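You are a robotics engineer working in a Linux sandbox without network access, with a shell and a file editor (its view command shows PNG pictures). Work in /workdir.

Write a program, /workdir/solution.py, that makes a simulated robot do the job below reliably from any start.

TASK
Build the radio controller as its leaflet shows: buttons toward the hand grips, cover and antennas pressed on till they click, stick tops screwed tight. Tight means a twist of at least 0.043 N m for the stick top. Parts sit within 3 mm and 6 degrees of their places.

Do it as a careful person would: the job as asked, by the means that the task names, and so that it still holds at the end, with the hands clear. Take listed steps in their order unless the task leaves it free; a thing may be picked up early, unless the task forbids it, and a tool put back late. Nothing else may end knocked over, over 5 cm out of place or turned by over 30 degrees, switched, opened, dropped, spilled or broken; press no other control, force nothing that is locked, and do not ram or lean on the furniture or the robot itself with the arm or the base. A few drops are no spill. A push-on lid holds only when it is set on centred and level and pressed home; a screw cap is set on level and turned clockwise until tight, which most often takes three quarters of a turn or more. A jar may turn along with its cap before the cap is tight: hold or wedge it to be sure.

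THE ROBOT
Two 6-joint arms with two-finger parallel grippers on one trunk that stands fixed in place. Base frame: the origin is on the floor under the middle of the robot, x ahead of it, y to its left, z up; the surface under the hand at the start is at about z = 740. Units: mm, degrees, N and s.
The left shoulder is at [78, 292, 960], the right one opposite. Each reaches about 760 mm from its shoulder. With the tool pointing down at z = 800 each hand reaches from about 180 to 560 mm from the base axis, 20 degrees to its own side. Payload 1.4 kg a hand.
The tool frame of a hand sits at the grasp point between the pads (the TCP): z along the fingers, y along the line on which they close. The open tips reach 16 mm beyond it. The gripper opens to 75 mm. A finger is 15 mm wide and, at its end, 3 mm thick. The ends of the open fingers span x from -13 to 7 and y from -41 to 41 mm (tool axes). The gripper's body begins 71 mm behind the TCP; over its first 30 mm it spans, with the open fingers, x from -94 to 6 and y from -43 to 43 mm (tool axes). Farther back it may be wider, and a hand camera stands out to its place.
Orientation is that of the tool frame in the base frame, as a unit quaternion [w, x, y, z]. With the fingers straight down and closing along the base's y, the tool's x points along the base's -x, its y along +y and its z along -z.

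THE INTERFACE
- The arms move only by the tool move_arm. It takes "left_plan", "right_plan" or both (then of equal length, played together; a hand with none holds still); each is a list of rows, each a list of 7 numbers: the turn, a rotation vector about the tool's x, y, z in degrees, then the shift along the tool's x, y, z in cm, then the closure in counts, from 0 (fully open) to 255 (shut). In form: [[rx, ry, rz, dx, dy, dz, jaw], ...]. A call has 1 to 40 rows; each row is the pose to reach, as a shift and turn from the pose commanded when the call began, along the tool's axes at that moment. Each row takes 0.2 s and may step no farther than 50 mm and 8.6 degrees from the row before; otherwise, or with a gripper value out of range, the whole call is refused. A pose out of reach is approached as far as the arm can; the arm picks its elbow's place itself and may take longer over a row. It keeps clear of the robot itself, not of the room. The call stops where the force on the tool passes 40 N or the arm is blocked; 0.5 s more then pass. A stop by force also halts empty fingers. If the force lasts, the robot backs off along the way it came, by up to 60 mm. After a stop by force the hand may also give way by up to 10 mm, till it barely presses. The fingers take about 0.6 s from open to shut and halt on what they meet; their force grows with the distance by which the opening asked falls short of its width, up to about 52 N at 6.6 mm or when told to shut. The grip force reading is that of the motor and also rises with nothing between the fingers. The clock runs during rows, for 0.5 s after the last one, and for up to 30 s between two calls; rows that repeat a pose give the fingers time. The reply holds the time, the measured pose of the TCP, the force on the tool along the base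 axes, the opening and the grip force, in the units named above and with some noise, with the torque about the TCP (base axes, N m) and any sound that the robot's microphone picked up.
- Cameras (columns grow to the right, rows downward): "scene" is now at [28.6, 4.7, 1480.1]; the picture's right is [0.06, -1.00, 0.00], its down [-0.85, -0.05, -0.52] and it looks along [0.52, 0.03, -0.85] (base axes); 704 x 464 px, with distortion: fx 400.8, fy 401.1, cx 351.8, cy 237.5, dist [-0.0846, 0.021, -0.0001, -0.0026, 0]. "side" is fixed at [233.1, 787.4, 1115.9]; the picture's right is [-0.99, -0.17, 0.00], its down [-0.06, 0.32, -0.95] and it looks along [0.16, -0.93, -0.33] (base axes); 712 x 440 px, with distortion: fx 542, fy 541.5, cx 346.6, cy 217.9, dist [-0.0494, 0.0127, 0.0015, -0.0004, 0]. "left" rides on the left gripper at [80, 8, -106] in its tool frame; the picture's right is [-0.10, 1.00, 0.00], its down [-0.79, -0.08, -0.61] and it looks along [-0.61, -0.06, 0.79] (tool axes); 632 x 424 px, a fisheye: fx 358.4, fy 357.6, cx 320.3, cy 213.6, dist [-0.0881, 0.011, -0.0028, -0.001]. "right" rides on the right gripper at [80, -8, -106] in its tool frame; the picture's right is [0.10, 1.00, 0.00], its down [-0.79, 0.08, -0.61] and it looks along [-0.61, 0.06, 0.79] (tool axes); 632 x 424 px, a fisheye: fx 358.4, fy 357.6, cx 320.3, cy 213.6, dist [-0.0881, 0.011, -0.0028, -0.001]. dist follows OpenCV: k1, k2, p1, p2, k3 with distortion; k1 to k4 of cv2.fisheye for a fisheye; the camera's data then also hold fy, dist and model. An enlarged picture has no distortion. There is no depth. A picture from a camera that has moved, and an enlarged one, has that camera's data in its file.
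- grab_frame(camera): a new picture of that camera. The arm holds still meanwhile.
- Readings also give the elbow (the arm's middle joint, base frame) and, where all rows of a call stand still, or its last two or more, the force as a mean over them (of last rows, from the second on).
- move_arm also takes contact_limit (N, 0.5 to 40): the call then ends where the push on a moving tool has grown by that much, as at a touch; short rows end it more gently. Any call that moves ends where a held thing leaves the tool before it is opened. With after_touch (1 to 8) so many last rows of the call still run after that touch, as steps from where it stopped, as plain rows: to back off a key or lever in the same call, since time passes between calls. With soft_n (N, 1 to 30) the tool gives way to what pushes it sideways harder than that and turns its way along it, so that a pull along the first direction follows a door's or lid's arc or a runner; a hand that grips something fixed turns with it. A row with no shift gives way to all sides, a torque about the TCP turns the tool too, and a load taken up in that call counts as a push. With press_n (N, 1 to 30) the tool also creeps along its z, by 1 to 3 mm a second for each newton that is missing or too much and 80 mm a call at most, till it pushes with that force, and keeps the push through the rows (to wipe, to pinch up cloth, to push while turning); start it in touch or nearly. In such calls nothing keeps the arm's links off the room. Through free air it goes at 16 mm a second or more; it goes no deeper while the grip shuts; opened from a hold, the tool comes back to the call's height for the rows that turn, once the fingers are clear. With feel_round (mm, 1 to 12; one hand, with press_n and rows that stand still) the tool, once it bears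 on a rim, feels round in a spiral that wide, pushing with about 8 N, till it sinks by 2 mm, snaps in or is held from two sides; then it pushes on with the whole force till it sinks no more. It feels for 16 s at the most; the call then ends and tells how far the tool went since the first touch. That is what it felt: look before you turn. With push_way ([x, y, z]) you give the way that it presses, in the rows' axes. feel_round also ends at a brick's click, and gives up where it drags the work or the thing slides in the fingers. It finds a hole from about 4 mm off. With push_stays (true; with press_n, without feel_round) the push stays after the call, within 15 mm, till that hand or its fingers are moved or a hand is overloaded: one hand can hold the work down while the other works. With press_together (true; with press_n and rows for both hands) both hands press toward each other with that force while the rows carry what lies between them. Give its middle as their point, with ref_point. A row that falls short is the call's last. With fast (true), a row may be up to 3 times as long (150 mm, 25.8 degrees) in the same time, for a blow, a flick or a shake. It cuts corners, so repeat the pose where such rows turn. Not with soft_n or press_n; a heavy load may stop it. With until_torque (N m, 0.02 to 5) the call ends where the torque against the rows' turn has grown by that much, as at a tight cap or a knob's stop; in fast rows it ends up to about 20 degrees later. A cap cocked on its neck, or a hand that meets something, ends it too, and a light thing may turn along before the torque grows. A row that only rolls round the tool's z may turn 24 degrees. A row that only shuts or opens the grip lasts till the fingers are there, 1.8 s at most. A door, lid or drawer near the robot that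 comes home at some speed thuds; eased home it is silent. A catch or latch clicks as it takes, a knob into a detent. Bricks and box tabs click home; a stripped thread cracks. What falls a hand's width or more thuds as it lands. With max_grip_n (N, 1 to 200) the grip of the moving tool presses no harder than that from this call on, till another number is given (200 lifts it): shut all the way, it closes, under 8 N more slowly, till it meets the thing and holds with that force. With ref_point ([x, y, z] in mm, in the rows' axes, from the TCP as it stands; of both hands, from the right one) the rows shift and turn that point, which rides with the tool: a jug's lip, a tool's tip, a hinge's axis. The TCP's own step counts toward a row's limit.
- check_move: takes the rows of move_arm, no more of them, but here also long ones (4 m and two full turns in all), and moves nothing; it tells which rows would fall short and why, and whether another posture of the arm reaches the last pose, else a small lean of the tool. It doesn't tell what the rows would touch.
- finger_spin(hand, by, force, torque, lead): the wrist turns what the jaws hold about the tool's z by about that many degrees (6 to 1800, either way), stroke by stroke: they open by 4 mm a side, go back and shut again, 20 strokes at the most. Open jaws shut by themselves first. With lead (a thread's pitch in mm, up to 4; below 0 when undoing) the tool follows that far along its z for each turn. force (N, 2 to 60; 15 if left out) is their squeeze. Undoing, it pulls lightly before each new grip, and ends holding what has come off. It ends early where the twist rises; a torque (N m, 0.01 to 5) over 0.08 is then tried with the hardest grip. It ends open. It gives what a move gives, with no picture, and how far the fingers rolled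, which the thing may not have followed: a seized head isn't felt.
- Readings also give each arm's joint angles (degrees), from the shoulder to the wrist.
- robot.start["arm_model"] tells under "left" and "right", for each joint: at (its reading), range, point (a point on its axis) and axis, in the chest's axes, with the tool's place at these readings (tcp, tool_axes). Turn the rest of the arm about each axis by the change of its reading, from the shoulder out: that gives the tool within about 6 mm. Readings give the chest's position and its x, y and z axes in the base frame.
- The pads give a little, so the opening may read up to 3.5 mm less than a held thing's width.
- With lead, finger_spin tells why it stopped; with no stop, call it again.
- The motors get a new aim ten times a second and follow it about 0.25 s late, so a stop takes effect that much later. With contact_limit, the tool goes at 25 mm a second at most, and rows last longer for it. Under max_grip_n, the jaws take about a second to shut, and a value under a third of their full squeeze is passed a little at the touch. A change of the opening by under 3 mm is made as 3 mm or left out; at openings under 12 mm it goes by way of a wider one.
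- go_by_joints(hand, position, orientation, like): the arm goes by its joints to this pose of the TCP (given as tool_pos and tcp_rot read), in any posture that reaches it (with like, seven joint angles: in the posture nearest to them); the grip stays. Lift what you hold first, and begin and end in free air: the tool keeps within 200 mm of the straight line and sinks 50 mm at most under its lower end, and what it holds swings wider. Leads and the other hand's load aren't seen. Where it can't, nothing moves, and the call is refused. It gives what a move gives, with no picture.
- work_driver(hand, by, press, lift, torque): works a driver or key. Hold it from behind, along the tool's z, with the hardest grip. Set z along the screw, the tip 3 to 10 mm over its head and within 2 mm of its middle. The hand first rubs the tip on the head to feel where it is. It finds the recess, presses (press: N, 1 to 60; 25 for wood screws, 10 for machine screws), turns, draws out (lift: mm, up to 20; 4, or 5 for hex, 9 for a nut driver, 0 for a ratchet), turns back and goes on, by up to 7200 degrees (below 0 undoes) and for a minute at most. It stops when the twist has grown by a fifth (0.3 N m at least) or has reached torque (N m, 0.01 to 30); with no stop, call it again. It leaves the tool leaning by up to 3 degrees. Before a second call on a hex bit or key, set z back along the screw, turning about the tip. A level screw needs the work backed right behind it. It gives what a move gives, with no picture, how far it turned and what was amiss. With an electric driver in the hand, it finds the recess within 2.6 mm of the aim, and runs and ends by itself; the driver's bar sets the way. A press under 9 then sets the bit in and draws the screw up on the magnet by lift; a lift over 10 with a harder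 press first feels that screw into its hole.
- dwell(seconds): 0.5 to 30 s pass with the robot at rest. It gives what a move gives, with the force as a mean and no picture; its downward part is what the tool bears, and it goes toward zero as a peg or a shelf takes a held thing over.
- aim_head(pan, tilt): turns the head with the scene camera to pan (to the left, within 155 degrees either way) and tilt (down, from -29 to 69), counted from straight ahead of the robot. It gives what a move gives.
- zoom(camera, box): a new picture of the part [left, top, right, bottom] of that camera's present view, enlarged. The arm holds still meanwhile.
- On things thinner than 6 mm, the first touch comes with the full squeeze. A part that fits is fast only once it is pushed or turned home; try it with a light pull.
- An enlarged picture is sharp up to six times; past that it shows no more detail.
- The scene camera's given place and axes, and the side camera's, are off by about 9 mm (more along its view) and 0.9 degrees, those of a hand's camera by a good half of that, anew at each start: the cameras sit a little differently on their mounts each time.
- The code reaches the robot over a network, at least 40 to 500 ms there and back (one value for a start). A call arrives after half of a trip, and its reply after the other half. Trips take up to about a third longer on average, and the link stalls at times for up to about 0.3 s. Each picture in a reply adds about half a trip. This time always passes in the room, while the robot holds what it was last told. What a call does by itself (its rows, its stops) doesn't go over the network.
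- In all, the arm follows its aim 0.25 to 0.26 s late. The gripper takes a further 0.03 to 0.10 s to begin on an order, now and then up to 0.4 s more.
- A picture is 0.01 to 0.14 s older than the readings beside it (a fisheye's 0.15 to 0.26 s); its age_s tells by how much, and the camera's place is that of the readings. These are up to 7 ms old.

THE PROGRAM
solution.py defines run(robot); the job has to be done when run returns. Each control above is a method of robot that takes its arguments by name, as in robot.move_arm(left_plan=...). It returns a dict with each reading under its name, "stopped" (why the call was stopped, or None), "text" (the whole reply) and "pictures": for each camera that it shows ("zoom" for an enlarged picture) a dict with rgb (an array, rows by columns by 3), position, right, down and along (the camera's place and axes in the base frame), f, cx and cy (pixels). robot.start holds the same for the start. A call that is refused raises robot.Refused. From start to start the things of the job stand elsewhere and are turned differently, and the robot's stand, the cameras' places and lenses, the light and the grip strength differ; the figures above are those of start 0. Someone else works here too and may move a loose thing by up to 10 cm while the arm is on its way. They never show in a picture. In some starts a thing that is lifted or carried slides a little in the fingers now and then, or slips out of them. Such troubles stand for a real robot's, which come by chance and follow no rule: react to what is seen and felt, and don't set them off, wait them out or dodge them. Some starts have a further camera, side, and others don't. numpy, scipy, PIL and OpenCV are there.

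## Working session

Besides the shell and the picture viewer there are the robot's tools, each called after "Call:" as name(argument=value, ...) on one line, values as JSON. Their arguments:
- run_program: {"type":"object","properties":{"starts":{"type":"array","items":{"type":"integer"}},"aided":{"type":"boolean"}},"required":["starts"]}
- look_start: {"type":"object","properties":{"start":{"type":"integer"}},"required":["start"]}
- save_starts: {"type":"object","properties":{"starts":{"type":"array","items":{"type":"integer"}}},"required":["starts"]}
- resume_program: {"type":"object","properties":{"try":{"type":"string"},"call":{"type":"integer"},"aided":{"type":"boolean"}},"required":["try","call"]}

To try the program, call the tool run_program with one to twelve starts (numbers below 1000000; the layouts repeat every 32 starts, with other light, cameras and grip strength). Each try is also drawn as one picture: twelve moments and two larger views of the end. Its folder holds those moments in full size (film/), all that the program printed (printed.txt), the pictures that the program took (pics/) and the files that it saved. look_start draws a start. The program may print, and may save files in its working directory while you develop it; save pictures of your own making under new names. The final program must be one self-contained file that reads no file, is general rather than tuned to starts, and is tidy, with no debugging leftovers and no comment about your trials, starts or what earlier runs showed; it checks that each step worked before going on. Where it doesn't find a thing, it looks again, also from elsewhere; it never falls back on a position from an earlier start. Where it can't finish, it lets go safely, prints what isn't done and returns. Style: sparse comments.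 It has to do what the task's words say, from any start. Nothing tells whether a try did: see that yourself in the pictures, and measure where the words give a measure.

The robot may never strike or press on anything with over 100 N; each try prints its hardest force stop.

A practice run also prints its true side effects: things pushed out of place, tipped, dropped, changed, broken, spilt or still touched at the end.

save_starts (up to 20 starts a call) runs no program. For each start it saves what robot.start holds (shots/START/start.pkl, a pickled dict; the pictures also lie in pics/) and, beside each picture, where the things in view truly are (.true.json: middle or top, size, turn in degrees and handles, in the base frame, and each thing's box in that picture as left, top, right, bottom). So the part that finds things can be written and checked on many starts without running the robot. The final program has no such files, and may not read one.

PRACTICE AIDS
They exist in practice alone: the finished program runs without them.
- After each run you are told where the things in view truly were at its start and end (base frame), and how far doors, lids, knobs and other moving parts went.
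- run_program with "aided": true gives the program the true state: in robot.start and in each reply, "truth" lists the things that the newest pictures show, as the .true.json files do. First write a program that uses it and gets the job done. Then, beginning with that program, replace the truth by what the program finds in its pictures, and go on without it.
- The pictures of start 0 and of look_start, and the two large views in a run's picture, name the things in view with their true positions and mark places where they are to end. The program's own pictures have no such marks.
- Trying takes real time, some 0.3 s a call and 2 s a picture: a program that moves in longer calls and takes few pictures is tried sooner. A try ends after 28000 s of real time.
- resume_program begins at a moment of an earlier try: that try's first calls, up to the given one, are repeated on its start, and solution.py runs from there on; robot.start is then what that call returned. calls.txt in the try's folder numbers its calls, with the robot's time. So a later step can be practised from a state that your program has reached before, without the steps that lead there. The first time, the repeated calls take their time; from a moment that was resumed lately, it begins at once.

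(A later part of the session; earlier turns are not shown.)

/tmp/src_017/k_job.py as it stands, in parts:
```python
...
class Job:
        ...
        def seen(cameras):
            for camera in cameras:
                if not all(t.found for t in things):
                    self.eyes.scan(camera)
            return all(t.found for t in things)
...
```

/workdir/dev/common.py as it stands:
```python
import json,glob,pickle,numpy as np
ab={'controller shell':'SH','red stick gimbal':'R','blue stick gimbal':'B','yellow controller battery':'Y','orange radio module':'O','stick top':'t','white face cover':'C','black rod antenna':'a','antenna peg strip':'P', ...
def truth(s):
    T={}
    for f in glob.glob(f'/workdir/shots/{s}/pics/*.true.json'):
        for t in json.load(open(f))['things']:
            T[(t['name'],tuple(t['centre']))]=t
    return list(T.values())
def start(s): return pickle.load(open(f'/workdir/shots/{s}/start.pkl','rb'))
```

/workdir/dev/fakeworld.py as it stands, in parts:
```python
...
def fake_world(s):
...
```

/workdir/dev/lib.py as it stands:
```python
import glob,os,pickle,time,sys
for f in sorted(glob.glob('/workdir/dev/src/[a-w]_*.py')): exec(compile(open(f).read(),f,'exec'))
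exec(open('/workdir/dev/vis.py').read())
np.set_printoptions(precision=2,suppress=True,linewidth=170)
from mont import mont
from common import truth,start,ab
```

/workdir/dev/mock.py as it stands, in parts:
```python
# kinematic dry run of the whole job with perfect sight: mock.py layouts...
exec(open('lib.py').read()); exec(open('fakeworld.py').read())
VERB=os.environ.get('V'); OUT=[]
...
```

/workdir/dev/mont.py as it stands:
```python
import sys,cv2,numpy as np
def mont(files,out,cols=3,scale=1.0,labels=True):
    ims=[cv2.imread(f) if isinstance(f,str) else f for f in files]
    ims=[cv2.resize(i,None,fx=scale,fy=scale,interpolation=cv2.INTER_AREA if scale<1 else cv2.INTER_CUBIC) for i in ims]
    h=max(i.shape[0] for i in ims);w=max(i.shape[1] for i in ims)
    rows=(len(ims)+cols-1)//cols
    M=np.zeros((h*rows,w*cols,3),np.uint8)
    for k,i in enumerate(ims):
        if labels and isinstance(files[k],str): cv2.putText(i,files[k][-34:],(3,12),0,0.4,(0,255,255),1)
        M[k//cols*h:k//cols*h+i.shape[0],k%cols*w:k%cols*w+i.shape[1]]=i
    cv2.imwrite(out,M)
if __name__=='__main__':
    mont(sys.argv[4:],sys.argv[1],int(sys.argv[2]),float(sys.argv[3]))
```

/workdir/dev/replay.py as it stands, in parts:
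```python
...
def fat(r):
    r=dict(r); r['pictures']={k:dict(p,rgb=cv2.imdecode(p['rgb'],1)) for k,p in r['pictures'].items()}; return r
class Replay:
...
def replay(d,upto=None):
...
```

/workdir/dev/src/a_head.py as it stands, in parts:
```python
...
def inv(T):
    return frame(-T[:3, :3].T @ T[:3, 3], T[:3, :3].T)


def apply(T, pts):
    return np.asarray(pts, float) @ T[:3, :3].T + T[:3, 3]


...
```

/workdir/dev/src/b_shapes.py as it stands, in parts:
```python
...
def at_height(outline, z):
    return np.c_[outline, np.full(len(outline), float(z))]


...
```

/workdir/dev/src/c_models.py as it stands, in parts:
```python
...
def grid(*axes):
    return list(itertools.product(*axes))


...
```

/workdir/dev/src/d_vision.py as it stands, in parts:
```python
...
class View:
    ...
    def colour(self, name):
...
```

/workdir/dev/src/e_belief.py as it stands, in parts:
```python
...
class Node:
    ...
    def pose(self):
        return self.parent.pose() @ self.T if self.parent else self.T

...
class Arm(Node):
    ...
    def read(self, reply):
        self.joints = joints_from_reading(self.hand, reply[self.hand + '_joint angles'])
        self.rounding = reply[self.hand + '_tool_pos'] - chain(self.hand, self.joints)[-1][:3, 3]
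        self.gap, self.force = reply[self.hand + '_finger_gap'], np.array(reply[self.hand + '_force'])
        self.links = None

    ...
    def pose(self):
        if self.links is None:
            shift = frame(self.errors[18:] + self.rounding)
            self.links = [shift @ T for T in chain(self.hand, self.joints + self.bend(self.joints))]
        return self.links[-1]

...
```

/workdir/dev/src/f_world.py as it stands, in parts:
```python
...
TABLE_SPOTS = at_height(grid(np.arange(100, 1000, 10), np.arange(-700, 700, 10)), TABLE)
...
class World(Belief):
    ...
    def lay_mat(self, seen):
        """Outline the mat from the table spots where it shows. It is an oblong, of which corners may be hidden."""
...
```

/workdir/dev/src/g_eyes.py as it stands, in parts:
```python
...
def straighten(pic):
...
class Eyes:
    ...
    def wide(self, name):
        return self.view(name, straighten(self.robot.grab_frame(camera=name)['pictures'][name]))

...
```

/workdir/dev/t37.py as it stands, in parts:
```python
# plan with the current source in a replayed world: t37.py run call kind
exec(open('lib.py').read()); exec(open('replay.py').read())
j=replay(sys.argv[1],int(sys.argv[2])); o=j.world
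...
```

```bash
cd /workdir/dev; cat > t38.py <<'E'
# mat outline in table axes, from the scene frames and the camera estimate of recorded runs
exec(open('lib.py').read()); exec(open('replay.py').read()); exec(open('fakeworld.py').read())
import glob,io
for d in sys.argv[1:]:
    s=int(d.split('start')[1])
    with contextlib.redirect_stdout(io.StringIO()): j=replay(d,70)
    r=j.eyes.robot._r; w=World(r.start); e=Eyes(r,w); w.cameras['scene'].T=j.world.cameras['scene'].T
    for n,a,rep in r.calls[1:70]:
        if n=='grab_frame' and a['camera']=='scene':
            view=e.view('scene',straighten(fat(rep)['pictures']['scene']))
            e.mat_seen=np.maximum(e.mat_seen, cv2.erode(view.colour('mat'), np.ones((3, 3), np.uint8)))
    w.lay_mat(view.read(e.mat_seen, apply(inv(view.camera.pose()), TABLE_SPOTS)) > 0.8)
    B=inv(fake_world(s).table); rim,box,seen=w.dbg
    P=apply(B,at_height(box,740))[:,:2]; P=P[np.argsort(P[:,0]+0.1*P[:,1])]
    print(s,r.k,'ratio %.2f'%(cv2.contourArea(box)/cv2.contourArea(rim)),P.round().astype(int).tolist(),'rim max',round(apply(B,at_height(rim[:,0],740))[:,0].max()),flush=True)
    cv2.imwrite(f'/tmp/mat_{d}.png',seen[::-1,::-1]*255)
E
export OMP_NUM_THREADS=1; cd ../runs; A=$(ls -d 019_*); B=$(ls -d 018_*); cd ../dev; python3 t38.py $A > /tmp/m1.txt 2>&1 & python3 t38.py $B >/tmp/m2.txt 2>&1; wait; cat /tmp/m1.txt /tmp/m2.txt; python3 - <<'E'
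import cv2,glob,numpy as np
ims=[]
for f in sorted(glob.glob('/tmp/mat_*.png')):
    im=cv2.resize(cv2.imread(f),None,fx=1.5,fy=1.5,interpolation=0); cv2.putText(im,f.split('start')[1][:-4],(2,12),0,0.45,(0,255,255)); im[0]=im[:,0]=90; ims.append(im)
ims+=[0*ims[0]]*(-len(ims)%6)
cv2.imwrite('/workdir/view/mats.png',np.vstack([np.hstack(ims[i:i+6]) for i in range(0,len(ims),6)]))
E
```

```text
Traceback (most recent call last):
  File "/workdir/dev/t38.py", line 13, in <module>
    B=inv(fake_world(s).table); rim,box,seen=w.dbg
                                             ^^^^^
AttributeError: 'World' object has no attribute 'dbg'
1 70 ratio 1.31 [[100, -328], [100, 272], [740, -328], [740, 272]] rim max 740
12 70 ratio 1.28 [[103, -318], [103, 382], [747, -318], [747, 382]] rim max 747
Traceback (most recent call last):
  File "/workdir/dev/t38.py", line 13, in <module>
    B=inv(fake_world(s).table); rim,box,seen=w.dbg
                                             ^^^^^
AttributeError: 'World' object has no attribute 'dbg'
```

View /workdir/view/mats.png

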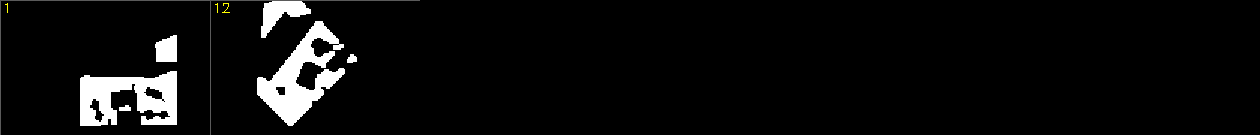

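```bash
cd /workdir/dev; sed -n 8,11p src/c_models.py; sed -n '/^class View/,/def features/p' src/d_vision.py; cat lib.py common.py; cat > t39.py <<'E'
exec(open('lib.py').read()); exec(open('fakeworld.py').read())
for s in list(range(32))+[32,33,34,35,39,40,52,59,61,64,1000,1001,5002]:
    st=start(s); w=World(st); e=Eyes(type('R',(),dict(start=st)),w); tb=fake_world(s).table
    pts=apply(tb,at_height(grid(range(140,720,15),range(-290,20,15)),0)); o=[]
    for n,p in st['pictures'].items():
        v=e.view(n,straighten(p)); c=apply(inv(v.camera.pose()),pts); ok=v.read(np.ones(v.colour('mat').shape,np.float32),c)>0.99
        m=v.read(v.colour('mat'),c)[ok]; o.append((n,round(float(np.percentile(m,80)),2) if len(m)>150 else None))
    if any(x is not None and x<0.97 for _,x in o): print(s,o,e.gains['scene'].round(2))
E
python3 t39.py
```

```text
HUES = {'red': (358, 11, 18, 0.22, 0.5), 'orange': (20, 10, 17, 0.3, 0.6), 'yellow': (46, 10, 17, 0.26, 0.55),
        'blue': (219, 14, 22, 0.36, 0.58), 'teal': (198, 10, 17, 0.3, 0.5)}


class View:
    """A picture without distortion, in which shapes are sought and fitted."""

    def __init__(self, pic, camera, gains):
        self.rgb, self.camera = np.ascontiguousarray(pic['rgb']), camera
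        self.f, self.centre = float(pic['f']), np.array([pic['cx'], pic['cy']], float)
        self.size = np.array(self.rgb.shape[1::-1])
        self.filled = cv2.erode(pic.get('filled', np.ones(self.rgb.shape[:2], np.uint8)), np.ones((9, 9), np.uint8),
                                borderValue=0) > 0
        soft = cv2.GaussianBlur(self.rgb * np.float32(gains), (0, 0), 0.8)
        self.tone = cv2.transform(soft, np.array([[0.33, 0.45, 0.22], [0.9, -0.9, 0], [0.5, 0.5, -1]], np.float32))
        self.hsv = cv2.cvtColor(soft / 255, cv2.COLOR_RGB2HSV)
        self.maps, self.slopes = {}, None

    def pixels(self, pts):
        return pts[..., :2] / np.maximum(pts[..., 2:], 1.0) * self.f + self.centre

    def rays(self, uv):
        uv = (np.asarray(uv, float) - self.centre) / self.f
        return np.concatenate([uv, np.ones_like(uv[..., :1])], -1)

    def read(self, layer, pts):
        uv = np.clip(self.pixels(pts) + 0.5, 0, self.size - 1).astype(int)
        return layer[uv[..., 1], uv[..., 0]]

    def colour(self, name):
        if name not in self.maps:
            hue, sat, val = cv2.split(self.hsv)
            if name in HUES:
                mid, near, far, least, sure = HUES[name]
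                m = ramp(np.abs((hue - mid + 180) % 360 - 180), far, near) * ramp(sat, least, sure)
                m *= ramp(val * sat, 0.03, 0.07)
            elif name == 'mat':
                m = ramp(np.abs(hue - 213), 26, 16) * ramp(sat, 0.12, 0.19) * ramp(sat, 0.56, 0.48) * ramp(val, 0.1, 0.16)
            elif name == 'any':
                m = 1 - self.colour('mat')
            else:
                mat = self.colour('mat') > 0.5
                level = float(np.median(val[mat] if mat.mean() > 0.03 else val))
                pale = np.maximum(ramp(sat, 0.22, 0.13), ramp(np.abs(hue - 212), 40, 80) * ramp(sat, 0.45, 0.33))
                m = {'black': ramp(val / level, 0.62, 0.42), 'grey': pale * ramp(val / level, 0.35, 0.55),
                     'white': pale * ramp(val / level, 0.7, 1.0)}[name]
            self.maps[name] = (m * self.filled).astype(np.float32)
        return self.maps[name]

    def slope(self, k):
        """Clearness of edges across the k-th of eight directions."""
        if self.slopes is None:
            gx, gy = (cv2.Sobel(self.tone, cv2.CV_32F, i, 1 - i) / 8 for i in (1, 0))
            scale = 1 / (faintest(self.tone[..., 0]) ** 2)
            self.slopes = [(a * b).sum(2) * scale for a, b in ((gx, gx), (gx, gy), (gy, gy))]
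        if k not in self.maps:
            (xx, xy, yy), c, s = self.slopes, np.cos(k * np.pi / 8), np.sin(k * np.pi / 8)
            power = xx * c * c + 2 * xy * c * s + yy * s * s
            self.maps[k] = ((power / (xx + yy + 1.5)) ** 2).astype(np.float32)
        return self.maps[k]

    def clear(self, pts, others):
        keep = self.read(self.filled, pts) & (pts[:, 2] > 15)
        for shape, T in others:
            back = inv(T)
            keep[keep] = ~shape.hides(back[:3, 3], apply(back, pts[keep]))
        return keep

    def features(self, shape, T, others):
import glob,os,pickle,time,sys
for f in sorted(glob.glob('/workdir/dev/src/[a-w]_*.py')): exec(compile(open(f).read(),f,'exec'))
exec(open('/workdir/dev/vis.py').read())
np.set_printoptions(precision=2,suppress=True,linewidth=170)
from mont import mont
from common import truth,start,ab
import json,glob,pickle,numpy as np
ab={'controller shell':'SH','red stick gimbal':'R','blue stick gimbal':'B','yellow controller battery':'Y','orange radio module':'O','stick top':'t','white face cover':'C','black rod antenna':'a','antenna peg strip':'P','radio controller leaflet':'L'}
def truth(s):
    T={}
    for f in glob.glob(f'/workdir/shots/{s}/pics/*.true.json'):
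        for t in json.load(open(f))['things']:
            T[(t['name'],tuple(t['centre']))]=t
    return list(T.values())
def start(s): return pickle.load(open(f'/workdir/shots/{s}/start.pkl','rb'))
5 [('scene', 1.0), ('right', 1.0), ('left', 1.0), ('side', 0.9)] [0.92 1.01 1.09]
13 [('scene', 0.41), ('right', 1.0), ('left', 1.0), ('side', 1.0)] [1. 1. 1.]
15 [('scene', 1.0), ('right', 1.0), ('left', 0.0), ('side', 1.0)] [0.96 0.98 1.06]
26 [('scene', 1.0), ('right', 1.0), ('left', 1.0), ('side', 0.61)] [0.95 0.99 1.07]
```

```bash
cd /workdir/dev; wc -l src/*.py; cat mk.sh
```

```text
   153 src/a_head.py
   133 src/b_shapes.py
   201 src/c_models.py
   209 src/d_vision.py
   163 src/e_belief.py
   101 src/f_world.py
   301 src/g_eyes.py
   126 src/h_space.py
   123 src/i_motion.py
   229 src/j_plan.py
   480 src/k_job.py
    48 src/x_exp.py
    38 src/x_log.py
     4 src/x_run.py
  2309 total
#!/bin/bash
# mk.sh [extra files]: concatenates the sources into solution.py
cd /workdir/dev; cat src/[a-w]_*.py "$@" > ../solution.py; python3 -m py_compile ../solution.py && wc -l ../solution.py; rm -rf ../__pycache__
```

```bash
cd /workdir/dev; cat src/a_head.py src/d_vision.py
```

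```text
import collections
import contextlib
import copy
import functools
import itertools

import cv2
import numpy as np
from scipy.linalg import block_diag
from scipy.spatial import ConvexHull
from scipy.spatial.transform import Rotation

HANDS = ('left', 'right')
TABLE = 740.0
UP = np.array([0.0, 0.0, 1.0])


# ---------------------------------------------------------------- geometry

def turn(vec):
    return cv2.Rodrigues(np.radians(np.asarray(vec, float)))[0]


def turn_of(R):
    return Rotation.from_matrix(R[:3, :3]).as_rotvec(degrees=True)


def frame(p=(0, 0, 0), R=None):
    T = np.eye(4)
    T[:3, 3] = p
    if R is not None:
        T[:3, :3] = R
    return T


def flat(x, y, yaw=0.0, z=TABLE):
    return frame((x, y, z), turn((0, 0, yaw)))


def inv(T):
    return frame(-T[:3, :3].T @ T[:3, 3], T[:3, :3].T)


def apply(T, pts):
    return np.asarray(pts, float) @ T[:3, :3].T + T[:3, 3]


def raised(T, dz):
    return frame((0, 0, dz)) @ T


def yaw_of(T):
    return np.degrees(np.arctan2(T[1, 0] - T[0, 1], T[0, 0] + T[1, 1]))


def bearing(v):
    return np.degrees(np.arctan2(v[1], v[0]))


def lean_of(T):
    return np.degrees(np.arccos(np.clip(T[2, 2], -1, 1)))


def norm(v):
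    return np.linalg.norm(v, axis=-1)


def unit(v):
    return v / np.maximum(norm(v), 1e-9)[..., None]


def gap_between(A, B):
    return norm(A[:3, 3] - B[:3, 3]), norm(turn_of(inv(A) @ B))


def blend(A, B, s):
    return frame(A[:3, 3] + s * (B[:3, 3] - A[:3, 3]), A[:3, :3] @ turn(s * turn_of(inv(A) @ B)))


def ramp(x, zero, one):
    return np.clip((x - zero) / (one - zero), 0, 1)


def nudge(T, d):
    """T shifted by d[:3] mm and turned by d[3:] degrees in its own axes."""
    return T @ frame(d[:3], turn(d[3:]))


def offset(A, B):
    D = inv(A) @ B
    return np.r_[D[:3, 3], turn_of(D)]


def carry(T):
    """Matrix that restates a small nudge of a frame as the nudge of a frame T that rides on it."""
    Rt, (x, y, z) = T[:3, :3].T, T[:3, 3]
    M = np.zeros((6, 6))
    M[:3, :3] = M[3:, 3:] = Rt
    M[:3, 3:] = np.radians(Rt @ [[0, z, -y], [-z, 0, x], [y, -x, 0]])
    return M


def tool_down(p, heading, tilt=0.0):
    """Tool pose whose camera looks toward `heading`, with the fingers leaning that way by `tilt`."""
    return frame(p, turn((0, 0, heading)) @ turn((0, 180 - tilt, 0)))


# -------------------------------------------------------------- kinematics

BASE = {'left': np.array([60.0, 300.0, 960.0]), 'right': np.array([60.0, -300.0, 960.0])}
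WRIST_TO_TCP = np.array([44.0, 0.0, 166.3])
FLIP = np.diag([-1.0, 1.0, -1.0])
UPPER, FORE, FORE_BEND, WRIST = 264.0, np.hypot(245, 60), np.degrees(np.arctan2(60, 245)), 74.0
JOINT_AXES = (2, 1, 1, 1, 0, 2)
JOINT_LOW = np.array([-148.0, -88, -76, -178, -88, -118])
JOINT_HIGH = np.array([148.0, 118, 85, -2, 88, 118])


def joints_from_reading(hand, q):
    s = -1 if hand == 'left' else 1
    return np.array([s * q[0], q[1], q[3] - 90, q[4] - 90, -s * (q[5] - 90), -s * q[6]])


def joints_to_reading(hand, a):
    s = -1 if hand == 'left' else 1
    return [float(v) for v in (s * a[0], a[1], 0, a[2] + 90, a[3] + 90, 90 - s * a[4], -s * a[5])]


def chain(hand, a):
    """Frames of the six joints and of the tool."""
    steps = ((BASE[hand], (0, 0, a[0])), ((20, 0, 0), (0, a[1], 0)), ((0, 0, UPPER), (0, a[2], 0)),
             ((245, 0, 60), (0, a[3], 0)), ((0, 0, -WRIST), (a[4], 0, 0)), ((0, 0, 0), (0, 0, a[5])))
    T, out = np.eye(4), []
    for p, r in steps:
        T = T @ frame(p, turn(r))
        out.append(T)
    return out + [T @ frame(FLIP @ WRIST_TO_TCP, FLIP)]


def solve_arm(hand, T):
    """Joint angles for a tool pose, and how much reach is to spare in mm."""
    w = T[:3, 3] - T[:3, :3] @ WRIST_TO_TCP - BASE[hand]
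    a0 = bearing(w)
    M = turn((0, 0, -a0)) @ T[:3, :3] @ FLIP
    pitch = np.arctan2(M[0, 2], M[2, 2])
    r, z = np.hypot(w[0], w[1]) - 20 + WRIST * np.sin(pitch), w[2] + WRIST * np.cos(pitch)
    span = np.hypot(r, z)
    d = np.clip(span, 20, UPPER + FORE - 1e-6)
    a1 = np.degrees(np.arctan2(r, z) - np.arccos((UPPER ** 2 + d * d - FORE ** 2) / (2 * UPPER * d)))
    a2 = 90 + FORE_BEND - np.degrees(np.arccos((UPPER ** 2 + FORE ** 2 - d * d) / (2 * UPPER * FORE)))
    a = [a0, a1, a2, np.degrees(pitch) - a1 - a2, -np.degrees(np.arcsin(np.clip(M[1, 2], -1, 1))),
         np.degrees(np.arctan2(M[1, 0], M[1, 1]))]
    return np.array(a), UPPER + FORE - span


# ------------------------------------------------------------------ vision

CAUTION = 0.5


def pose_of_picture(pic):
    return frame(pic['position'], Rotation.from_matrix(np.c_[pic['right'], pic['down'], pic['along']]).as_matrix())


class Fit:
    """A shape's pose in a camera's frame, with the evidence for it."""

    def __init__(self, T, root, rest=0.0, edges=1.0, colour=1.0, seen=1.0):
        self.T, self.root, self.rest = T, root, rest
        self.edges, self.colour, self.seen = edges, colour, seen
        self.score = edges + 0.5 * colour

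    def turned(self, yaw):
        """The same fit for a round shape that is turned about its axis."""
        D = flat(0, 0, yaw, 0)
        return Fit(self.T @ D, self.root @ carry(inv(D)), self.rest, self.edges, self.colour, self.seen)

    def misfit(self, T):
        return self.root @ offset(self.T, T) - self.rest


class View:
    """A picture without distortion, in which shapes are sought and fitted."""

    def __init__(self, pic, camera, gains):
        self.rgb, self.camera = np.ascontiguousarray(pic['rgb']), camera
        self.f, self.centre = float(pic['f']), np.array([pic['cx'], pic['cy']], float)
        self.size = np.array(self.rgb.shape[1::-1])
        self.filled = cv2.erode(pic.get('filled', np.ones(self.rgb.shape[:2], np.uint8)), np.ones((9, 9), np.uint8),
                                borderValue=0) > 0
        soft = cv2.GaussianBlur(self.rgb * np.float32(gains), (0, 0), 0.8)
        self.tone = cv2.transform(soft, np.array([[0.33, 0.45, 0.22], [0.9, -0.9, 0], [0.5, 0.5, -1]], np.float32))
        self.hsv = cv2.cvtColor(soft / 255, cv2.COLOR_RGB2HSV)
        self.maps, self.slopes = {}, None

    def pixels(self, pts):
        return pts[..., :2] / np.maximum(pts[..., 2:], 1.0) * self.f + self.centre

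    def rays(self, uv):
        uv = (np.asarray(uv, float) - self.centre) / self.f
        return np.concatenate([uv, np.ones_like(uv[..., :1])], -1)

    def read(self, layer, pts):
        uv = np.clip(self.pixels(pts) + 0.5, 0, self.size - 1).astype(int)
        return layer[uv[..., 1], uv[..., 0]]

    def colour(self, name):
        if name not in self.maps:
            hue, sat, val = cv2.split(self.hsv)
            if name in HUES:
                mid, near, far, least, sure = HUES[name]
                m = ramp(np.abs((hue - mid + 180) % 360 - 180), far, near) * ramp(sat, least, sure)
                m *= ramp(val * sat, 0.03, 0.07)
            elif name == 'mat':
                m = ramp(np.abs(hue - 213), 26, 16) * ramp(sat, 0.12, 0.19) * ramp(sat, 0.56, 0.48) * ramp(val, 0.1, 0.16)
            elif name == 'any':
                m = 1 - self.colour('mat')
            else:
                mat = self.colour('mat') > 0.5
                level = float(np.median(val[mat] if mat.mean() > 0.03 else val))
                pale = np.maximum(ramp(sat, 0.22, 0.13), ramp(np.abs(hue - 212), 40, 80) * ramp(sat, 0.45, 0.33))
                m = {'black': ramp(val / level, 0.62, 0.42), 'grey': pale * ramp(val / level, 0.35, 0.55),
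                     'white': pale * ramp(val / level, 0.7, 1.0)}[name]
            self.maps[name] = (m * self.filled).astype(np.float32)
        return self.maps[name]

    def slope(self, k):
        """Clearness of edges across the k-th of eight directions."""
        if self.slopes is None:
            gx, gy = (cv2.Sobel(self.tone, cv2.CV_32F, i, 1 - i) / 8 for i in (1, 0))
            scale = 1 / (faintest(self.tone[..., 0]) ** 2)
            self.slopes = [(a * b).sum(2) * scale for a, b in ((gx, gx), (gx, gy), (gy, gy))]
        if k not in self.maps:
            (xx, xy, yy), c, s = self.slopes, np.cos(k * np.pi / 8), np.sin(k * np.pi / 8)
            power = xx * c * c + 2 * xy * c * s + yy * s * s
            self.maps[k] = ((power / (xx + yy + 1.5)) ** 2).astype(np.float32)
        return self.maps[k]

    def clear(self, pts, others):
        keep = self.read(self.filled, pts) & (pts[:, 2] > 15)
        for shape, T in others:
            back = inv(T)
            keep[keep] = ~shape.hides(back[:3, 3], apply(back, pts[keep]))
        return keep

    def features(self, shape, T, others):
        eye = inv(T)[:3, 3]
        pts, tangents, weight = shape.outline(eye)
        keep = self.clear(apply(T, pts), others)
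        spots = {c: p[self.clear(apply(T, p), others)] for c, p in shape.spots_from(eye).items()}
        return pts[keep], tangents[keep], weight[keep], spots, weight[keep].sum() / np.clip(weight.sum(), 1, 350)

    def lines(self, T, pts, tangents):
        uv = self.pixels(apply(T, pts))
        run = self.pixels(apply(T, pts + 0.1 * tangents)) - uv
        return uv, unit(run)[:, ::-1] * [1, -1], norm(run) * 10

    def search(self, shape, T, reach, others=()):
        """Slide the shape over the picture by up to `reach` mm. Returns the best score and pose."""
        pts, tangents, weight, spots, _ = self.features(shape, T, others)
        if len(pts) < 10:
            return 0.0, T
        uv, normal, length = self.lines(T, pts, tangents)
        weight = weight * length / (weight * length).sum()
        middle = apply(T, pts.mean(0))
        scale = self.f / middle[2]
        cell = int(max(1, min(round(reach * scale / 14), round(shape.radius * scale / 22))))
        n = int(min(np.ceil(reach * scale / cell), 90))
        sector = np.round(np.arctan2(normal[:, 1], normal[:, 0]) * 8 / np.pi).astype(int) % 8
        layers = [(k, uv[sector == k], weight[sector == k]) for k in range(8)]
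        count = sum(map(len, spots.values()))
        layers += [(c, self.pixels(apply(T, p)), np.full(len(p), 0.6 / max(count, 1))) for c, p in spots.items()]
        total = np.zeros((2 * n + 1, 2 * n + 1), np.float32)
        for key, where, share in layers:
            if len(where):
                padded = cv2.copyMakeBorder(self.coarse(key, cell), n, n + 1, n, n + 1, cv2.BORDER_CONSTANT)
                for (u, v), w in zip(((where + 0.5) // cell).astype(int), share):
                    total += np.float32(w) * padded[v:v + 2 * n + 1, u:u + 2 * n + 1]
        steps = np.arange(-n, n + 1) / n
        total -= 0.02 * (steps ** 2 + steps[:, None] ** 2)
        v, u = np.unravel_index(total.argmax(), total.shape)
        return float(total[v, u]), frame(np.array([u - n, v - n, 0]) * cell / scale) @ T

    def coarse(self, key, cell):
        if (key, cell) not in self.maps:
            if isinstance(key, str):
                m = self.colour(key)
            else:
                m = cv2.dilate(cv2.blur(self.slope(key), (3, 3)), np.ones((cell | 1, cell | 1), np.uint8))
            w, h = self.size // cell
            self.maps[key, cell] = cv2.resize(m[:h * cell, :w * cell], (int(w), int(h)), interpolation=cv2.INTER_AREA)
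        return self.maps[key, cell]

    def crossings(self, uv, normal, reach):
        """For each point the four clearest edges along its normal: their distances in px and their clearness."""
        steps = np.arange(-reach - 2, reach + 3)
        grid = uv[:, None, None] + normal[:, None, None] * steps[:, None, None] \
            + (normal[:, ::-1] * [1, -1])[:, None, None] * np.array([-2.0, 0, 2])[:, None]
        grid = grid.reshape(len(uv), -1, 2).astype(np.float32)
        band = cv2.remap(self.tone, grid, None, cv2.INTER_LINEAR, borderMode=cv2.BORDER_REPLICATE)
        band = band.reshape(len(uv), len(steps), 3, 3)
        line = band.mean(2)
        slope = norm(line[:, 2:] - line[:, :-2]) / 2
        before, here, after = slope[:, :-2], slope[:, 1:-1], slope[:, 2:]
        askew = norm(band[:, 2:-2, 2] - band[:, 2:-2, 0]) / 4
        clearness = here ** 2 / (here ** 2 + faintest(line[:, 2:-2, 0]) ** 2 + 6 * askew ** 2)
        clearness *= (here >= before) & (here > after)
        place = steps[2:-2] + 0.5 * (before - after) / np.minimum(before - 2 * here + after, -1e-6)
        best = np.argsort(-clearness * np.sqrt(here), 1)[:, :4]
        place, clearness = np.take_along_axis(place, best, 1), np.take_along_axis(clearness, best, 1)
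        return np.clip(place, -reach - 1, reach + 1), clearness ** 2

    def fit(self, shape, T, prior, spread, others=(), slack=2.5):
        """Draw the shape's edges onto the picture's, from up to `slack` mm off, with a prior pose and covariance."""
        stiffness = np.linalg.inv(spread + np.eye(6) * 1e-6)
        scale = self.f / max(apply(T, shape.middle)[2], 30)
        finest = max(0.6, 0.16 * scale)
        for width in np.geomspace(max(slack * scale / 2, finest), finest, 4):
            pts, tangents, weight, spots, seen = self.features(shape, T, others)
            if len(pts) < 10:
                return None
            uv0, normal, length = self.lines(T, pts, tangents)
            weight = weight * np.minimum(length / scale, 1)
            place, clearness = self.crossings(uv0, normal, int(min(2.5 * width + 2, 40)))
            # Neighbouring points share their errors, so that all together count as a few.
            trust = min(1.0, 16 / weight.sum()) / max(0.25, 0.07 * scale, width / 4) ** 2
            for _ in range(5):
                cam = apply(T, pts)
                miss = place - ((self.pixels(cam) - uv0) * normal).sum(1)[:, None]
                like = clearness * np.exp(-0.5 * (miss / width) ** 2)
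                pick = like.argmax(1)[:, None]
                miss, like = np.take_along_axis(miss, pick, 1)[:, 0], np.take_along_axis(like, pick, 1)[:, 0]
                pull = np.c_[normal, -(normal * cam[:, :2]).sum(1) / cam[:, 2]] * (self.f / cam[:, 2:]) @ T[:3, :3]
                J = np.c_[pull, np.radians(np.cross(pts, pull))]
                if not shape.period:
                    J[:, 5] = 0
                w = weight * like * trust
                info, push = J.T @ (J * w[:, None]), J.T @ (w * miss)
                step = np.linalg.solve(info + stiffness, push + stiffness @ offset(T, prior))
                T = nudge(T, step)
        values, axes = np.linalg.eigh(info)
        values = np.sqrt(np.maximum(values, 1e-9))
        rest = axes.T @ (push - info @ step) / values * (values > 1e-3)
        near = np.sqrt(like * np.exp(0.25 * np.minimum(miss / width, 6).clip(-6) ** 2))
        return Fit(T, CAUTION * values[:, None] * axes.T, CAUTION * rest, float(np.average(near, weights=weight)),
                   float(np.mean(self.colours(T, spots) or 1.0)), seen)

    def colours(self, T, spots):
        return [v for name, pts in spots.items() for v in self.read(self.colour(name), apply(T, pts))]

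    def patches(self, name):
        """Rays through the patches of a colour, with the solid angles that they fill."""
        for level in (0.7, 0.35):
            _, _, stats, middles = cv2.connectedComponentsWithStats((self.colour(name) > level).astype(np.uint8))
            for ray, area in zip(self.rays(middles[1:]), stats[1:, 4]):
                if area >= 6:
                    yield unit(ray), area / self.f ** 2 / norm(ray) ** 3


def faintest(level):
    """Slope, in grey levels a pixel, of an edge that just stands out of the grain."""
    return 1.2 + 0.008 * level
```

```bash
cd /workdir/dev; cat src/e_belief.py src/f_world.py
```

```text
# ------------------------------------------------------------------ belief

def spread_of(shift, tilt):
    return np.diag(np.r_[np.ones(3) * shift, np.ones(3) * tilt] ** 2)


def spread_in(T, shift, tilt):
    """Covariance in a frame's own axes, for deviations given in the axes in which it has the pose T."""
    M = carry(frame(R=T[:3, :3]))
    return M @ spread_of(shift, tilt) @ M.T


class Node:
    """A frame that rides on another one at a roughly known pose."""

    def __init__(self, parent=None, T=np.eye(4)):
        self.parent, self.T, self.at = parent, T, slice(0, 0)

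    def pose(self):
        return self.parent.pose() @ self.T if self.parent else self.T

    def slope(self, n):
        if not self.parent:
            return np.zeros((6, n))
        J = carry(self.T) @ self.parent.slope(n)
        J[:, self.at] += np.eye(6)
        return J

    def shift(self, d):
        self.T = nudge(self.T, d)


class Arm(Node):
    """The true tool frame: the readings plus joint offsets, joint play, sag and a shift of the whole."""
    PLAY = np.array([0.11, 0.13, 0.11, 0.2, 0.25, 0.25])
    # Reach that is left unused, as an arm that is stretched straight keeps swinging.
    SPARE = 4.5

    def __init__(self, hand):
        super().__init__()
        self.hand, self.errors, self.links = hand, np.zeros(21), None
        self.joints, self.rounding, self.gap, self.force = None, None, None, None

    def prior(self):
        ahead = solve_arm(self.hand, tool_down(BASE[self.hand] + (340, 0, -100), 0))[0]
        A = np.diag(np.r_[0.6, 0.6, 0.6, 3, 3, 3, self.PLAY, 0.2, 0.25, 0.1, 1, 0.7, 0.2, 3, 3, 3])
        A[18:, :6] = -FLIP @ self.levers(chain(self.hand, ahead))[:3] @ A[:6, :6]
        return A @ A.T

    def read(self, reply):
        self.joints = joints_from_reading(self.hand, reply[self.hand + '_joint angles'])
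        self.rounding = reply[self.hand + '_tool_pos'] - chain(self.hand, self.joints)[-1][:3, 3]
        self.gap, self.force = reply[self.hand + '_finger_gap'], np.array(reply[self.hand + '_force'])
        self.links = None

    @staticmethod
    def loads(a):
        pitch, roll = np.radians([a[1:4].sum(), a[4]])
        return np.array([a[0] / 60, (a[1] - 30) / 30, a[2] / 30, np.sin(pitch), np.sin(roll), a[5] / 90])

    @staticmethod
    def levers(links):
        return np.array([carry(inv(T) @ links[-1])[:, 3 + k] for T, k in zip(links, JOINT_AXES)]).T

    def bend(self, a):
        return self.errors[:6] + self.errors[6:12] + self.errors[12:18] * self.loads(a)

    def pose(self):
        if self.links is None:
            shift = frame(self.errors[18:] + self.rounding)
            self.links = [shift @ T for T in chain(self.hand, self.joints + self.bend(self.joints))]
        return self.links[-1]

    def slope(self, n):
        J, R = np.zeros((6, n)), self.pose()[:3, :3]
        levers = self.levers(self.links)
        J[:, self.at] = np.hstack([levers, levers, levers * self.loads(self.joints), np.vstack([R.T, 0 * R])])
        return J

    def shift(self, d):
        self.errors, self.links = self.errors + d, None

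    def joints_for(self, T):
        """Joint readings that truly put the tool at T, and the reach to spare."""
        a, spare = solve_arm(self.hand, frame(-self.errors[18:]) @ T)
        return a - self.bend(a - self.bend(a)), spare

    def within_reach(self, T):
        outward = unit((apply(T, -WRIST_TO_TCP) - BASE[self.hand]) * [1, 1, 0])
        for _ in range(4):
            short = self.SPARE - self.joints_for(T)[1]
            if short < 0:
                break
            T = frame(-1.15 * (short + 0.1) * outward) @ T
        return T


class Belief:
    """Kalman filter over all nodes."""

    def __init__(self):
        self.nodes, self.P = [], np.zeros((0, 0))

    def add(self, node, spread):
        node.at = slice(len(self.P), len(self.P) + len(spread))
        self.P = block_diag(self.P, spread) if self.nodes else spread
        self.nodes.append(node)
        return node

    def relative(self, a, b):
        T, n = inv(a.pose()) @ b.pose(), len(self.P)
        return T, b.slope(n) - carry(T) @ a.slope(n)

    def expect(self, a, b):
        T, J = self.relative(a, b)
        return T, J @ self.P @ J.T

    def surprise(self, a, b, fit):
        T, S = self.expect(a, b)
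        r = fit.misfit(T)
        return r @ np.linalg.solve(fit.root @ S @ fit.root.T + np.eye(len(r)), r)

    def observe(self, a, b, fit):
        total = np.zeros(len(self.P))
        for _ in range(3):
            T, J = self.relative(a, b)
            H = fit.root @ J
            K = np.linalg.solve(H @ self.P @ H.T + np.eye(len(H)), H @ self.P).T
            step = K @ (H @ total - fit.misfit(T)) - total
            total += step
            for node in self.nodes:
                node.shift(step[node.at])
        A = np.eye(len(self.P)) - K @ H
        self.P = A @ self.P @ A.T + K @ K.T

    def attach(self, node, parent):
        A = np.eye(len(self.P))
        node.T, A[node.at] = self.relative(parent, node)
        node.parent, self.P = parent, A @ self.P @ A.T

    def relabel(self, node, D):
        """Swap a symmetric thing's frame for another that fits it as well."""
        A = np.eye(len(self.P))
        A[node.at, node.at] = carry(D)
        node.T, self.P = node.T @ D, A @ self.P @ A.T

    def put(self, node, parent, T, spread):
        node.parent, node.T = parent, T
        self.P[node.at] = self.P[:, node.at] = 0
        self.loosen(node, spread)

    def loosen(self, node, spread):
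        self.P[node.at, node.at] += spread

    def shake(self, arm, keep):
        """After a move only the share `keep` of the joints' play is as before."""
        play = np.arange(6, 12) + arm.at.start
        self.P[play] *= keep
        self.P[:, play] *= keep
        self.P[play, play] += (1 - keep ** 2) * arm.PLAY ** 2
        arm.shift(np.r_[np.zeros(6), (keep - 1) * arm.errors[6:12], np.zeros(9)])


# ------------------------------------------------------------------- world

SHAPES = {'shell': shell_shape(), 'cover': cover_shape(), 'red': gimbal_shape('red'), 'blue': gimbal_shape('blue'),
          'battery': battery_shape(), 'module': module_shape(), 'strip': strip_shape(), 'antenna': antenna_shape(),
          'top': top_shape(), 'leaflet': leaflet_shape()}
STRIP_TOP = 8.0
TABLE_SPOTS = at_height(grid(np.arange(100, 1000, 10), np.arange(-700, 700, 10)), TABLE)
# How far a thing's height and lean may be off, in mm and degrees.
STANDING, LYING, PERCHED = (0.1, 0.05), (0.7, 1.5), (10, 15)


class Thing(Node):
    """`placed`: an obstacle. `found`: its pose is known. `astray`: it may have fallen. `built`: in its seat.
    `fast`: clicked or tight. `fixed`: seen to be home, so that it moves only with the shell."""

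    def __init__(self, kind, room):
        super().__init__(room)
        self.kind, self.shape = kind, SHAPES[kind]
        self.placed = self.found = self.astray = self.built = self.fast = self.fixed = False
        self.mishaps = []

    def middle(self):
        return apply(self.pose(), self.shape.middle)

    def heights(self):
        return self.shape.heights(self.pose())

    def hides(self, eye, point):
        back = inv(self.pose())
        return self.shape.hides(apply(back, eye), apply(back, [point]))[0]

    def lies(self):
        return lean_of(self.pose()) > 48


class World(Belief):
    def __init__(self, start):
        super().__init__()
        self.room, self.arms, self.cameras = Node(), {hand: Arm(hand) for hand in HANDS}, {}
        for arm in self.arms.values():
            self.add(arm, arm.prior()).read(start)
        for name, pic in start['pictures'].items():
            mount = self.arms.get(name, self.room)
            spread = spread_of(4.5, 0.45) if name in HANDS else spread_of(7, 0.6)
            self.cameras[name] = self.add(Node(mount, inv(mount.pose()) @ pose_of_picture(pic)), spread)
        *self.things, self.leaflet = [self.add(Thing(kind, self.room), np.eye(6))
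                                      for kind in SHAPES for _ in range(2 if kind in ('antenna', 'top') else 1)]
        self.shell, self.cover, self.strip = (self.all(kind)[0] for kind in ('shell', 'cover', 'strip'))
        self.mat, self.bumps = np.zeros((0, 2)), 0
        self.open_air = np.vstack([oblong(920, 520, 60)] + [a.pose()[:2, 3] + circle(125) for a in self.arms.values()])

    def all(self, kind):
        return [t for t in self.things if t.kind == kind]

    def held(self, hand):
        return next((t for t in self.things if t.parent is self.arms.get(hand)), None)

    def stand(self, thing, T, shift, yaw, play=STANDING):
        self.put(thing, self.room, T, spread_in(T, (shift, shift, play[0]), (play[1], play[1], yaw)))
        thing.placed = thing.found = True

    def jostle(self, thing, shift, yaw):
        self.loosen(thing, spread_in(thing.pose(), (shift, shift, 0), (0, 0, yaw)))

    def lose(self, thing):
        """The thing has to be sought again. Until then the place where it last stood stays an obstacle."""
        thing.astray |= thing.parent is not self.room
        thing.placed = not isinstance(thing.parent, Arm)
        thing.found = thing.built = thing.fixed = False
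        self.attach(thing, self.room)

    def with_parts(self, thing):
        return [thing] + [t for t in self.things if t.parent is thing]

    def nearest(self, pts):
        return min((t.shape.distance(apply(inv(t.pose()), pts)).min() for t in self.things if t.found), default=np.inf)

    def lay_mat(self, seen):
        """Outline the mat from the table spots where it shows. It is an oblong, of which corners may be hidden."""
        seen = cv2.morphologyEx(seen.reshape(-1, 140).astype(np.uint8), cv2.MORPH_OPEN, np.ones((3, 3), np.uint8))
        if seen.any():
            rim = cv2.convexHull(TABLE_SPOTS[seen.ravel() > 0, :2].astype(np.float32))
            box = cv2.boxPoints(cv2.minAreaRect(rim))
            self.mat = box if cv2.contourArea(box) < 1.25 * cv2.contourArea(rim) else rim[:, 0]
            self.dbg = rim, box, seen

    def pinch(self, part, arm, grasp):
        """The closed fingers centre a part and turn its sides toward their pads."""
        self.attach(part, arm)
        point, skew, M = grasp.point, abs(grasp.skew) / 2, carry(frame(-grasp.point))
        turns = abs(grasp.roll) * (np.abs(np.cross(UP, grasp.across)) + 0.12) + skew * UP
        spread = spread_in(part.T, (0.6 + skew / 5, 4, 0.5), (3, 1, 4)) + spread_of(0, turns)
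        self.loosen(part, M @ spread @ M.T)
        across = grasp.across if part.shape.period else unit(part.T[1, :3] * [1, 1, 0])
        T = frame(R=turn(np.degrees(np.cross(part.T[:3, :3] @ across, (0, 1, 0)))) @ part.T[:3, :3])
        T[:3, 3] = apply(part.T, point) * [1, 0, 1] - apply(T, point)
        rows = [np.r_[across, np.radians(np.cross(point, across))] / (0.3 + skew / 10),
                np.r_[0, 0, 0, np.cross(UP, across)] / 0.5, np.r_[0, 0, 0, UP] / (0.5 + skew)]
        self.observe(arm, part, Fit(T, np.array(rows)))
```

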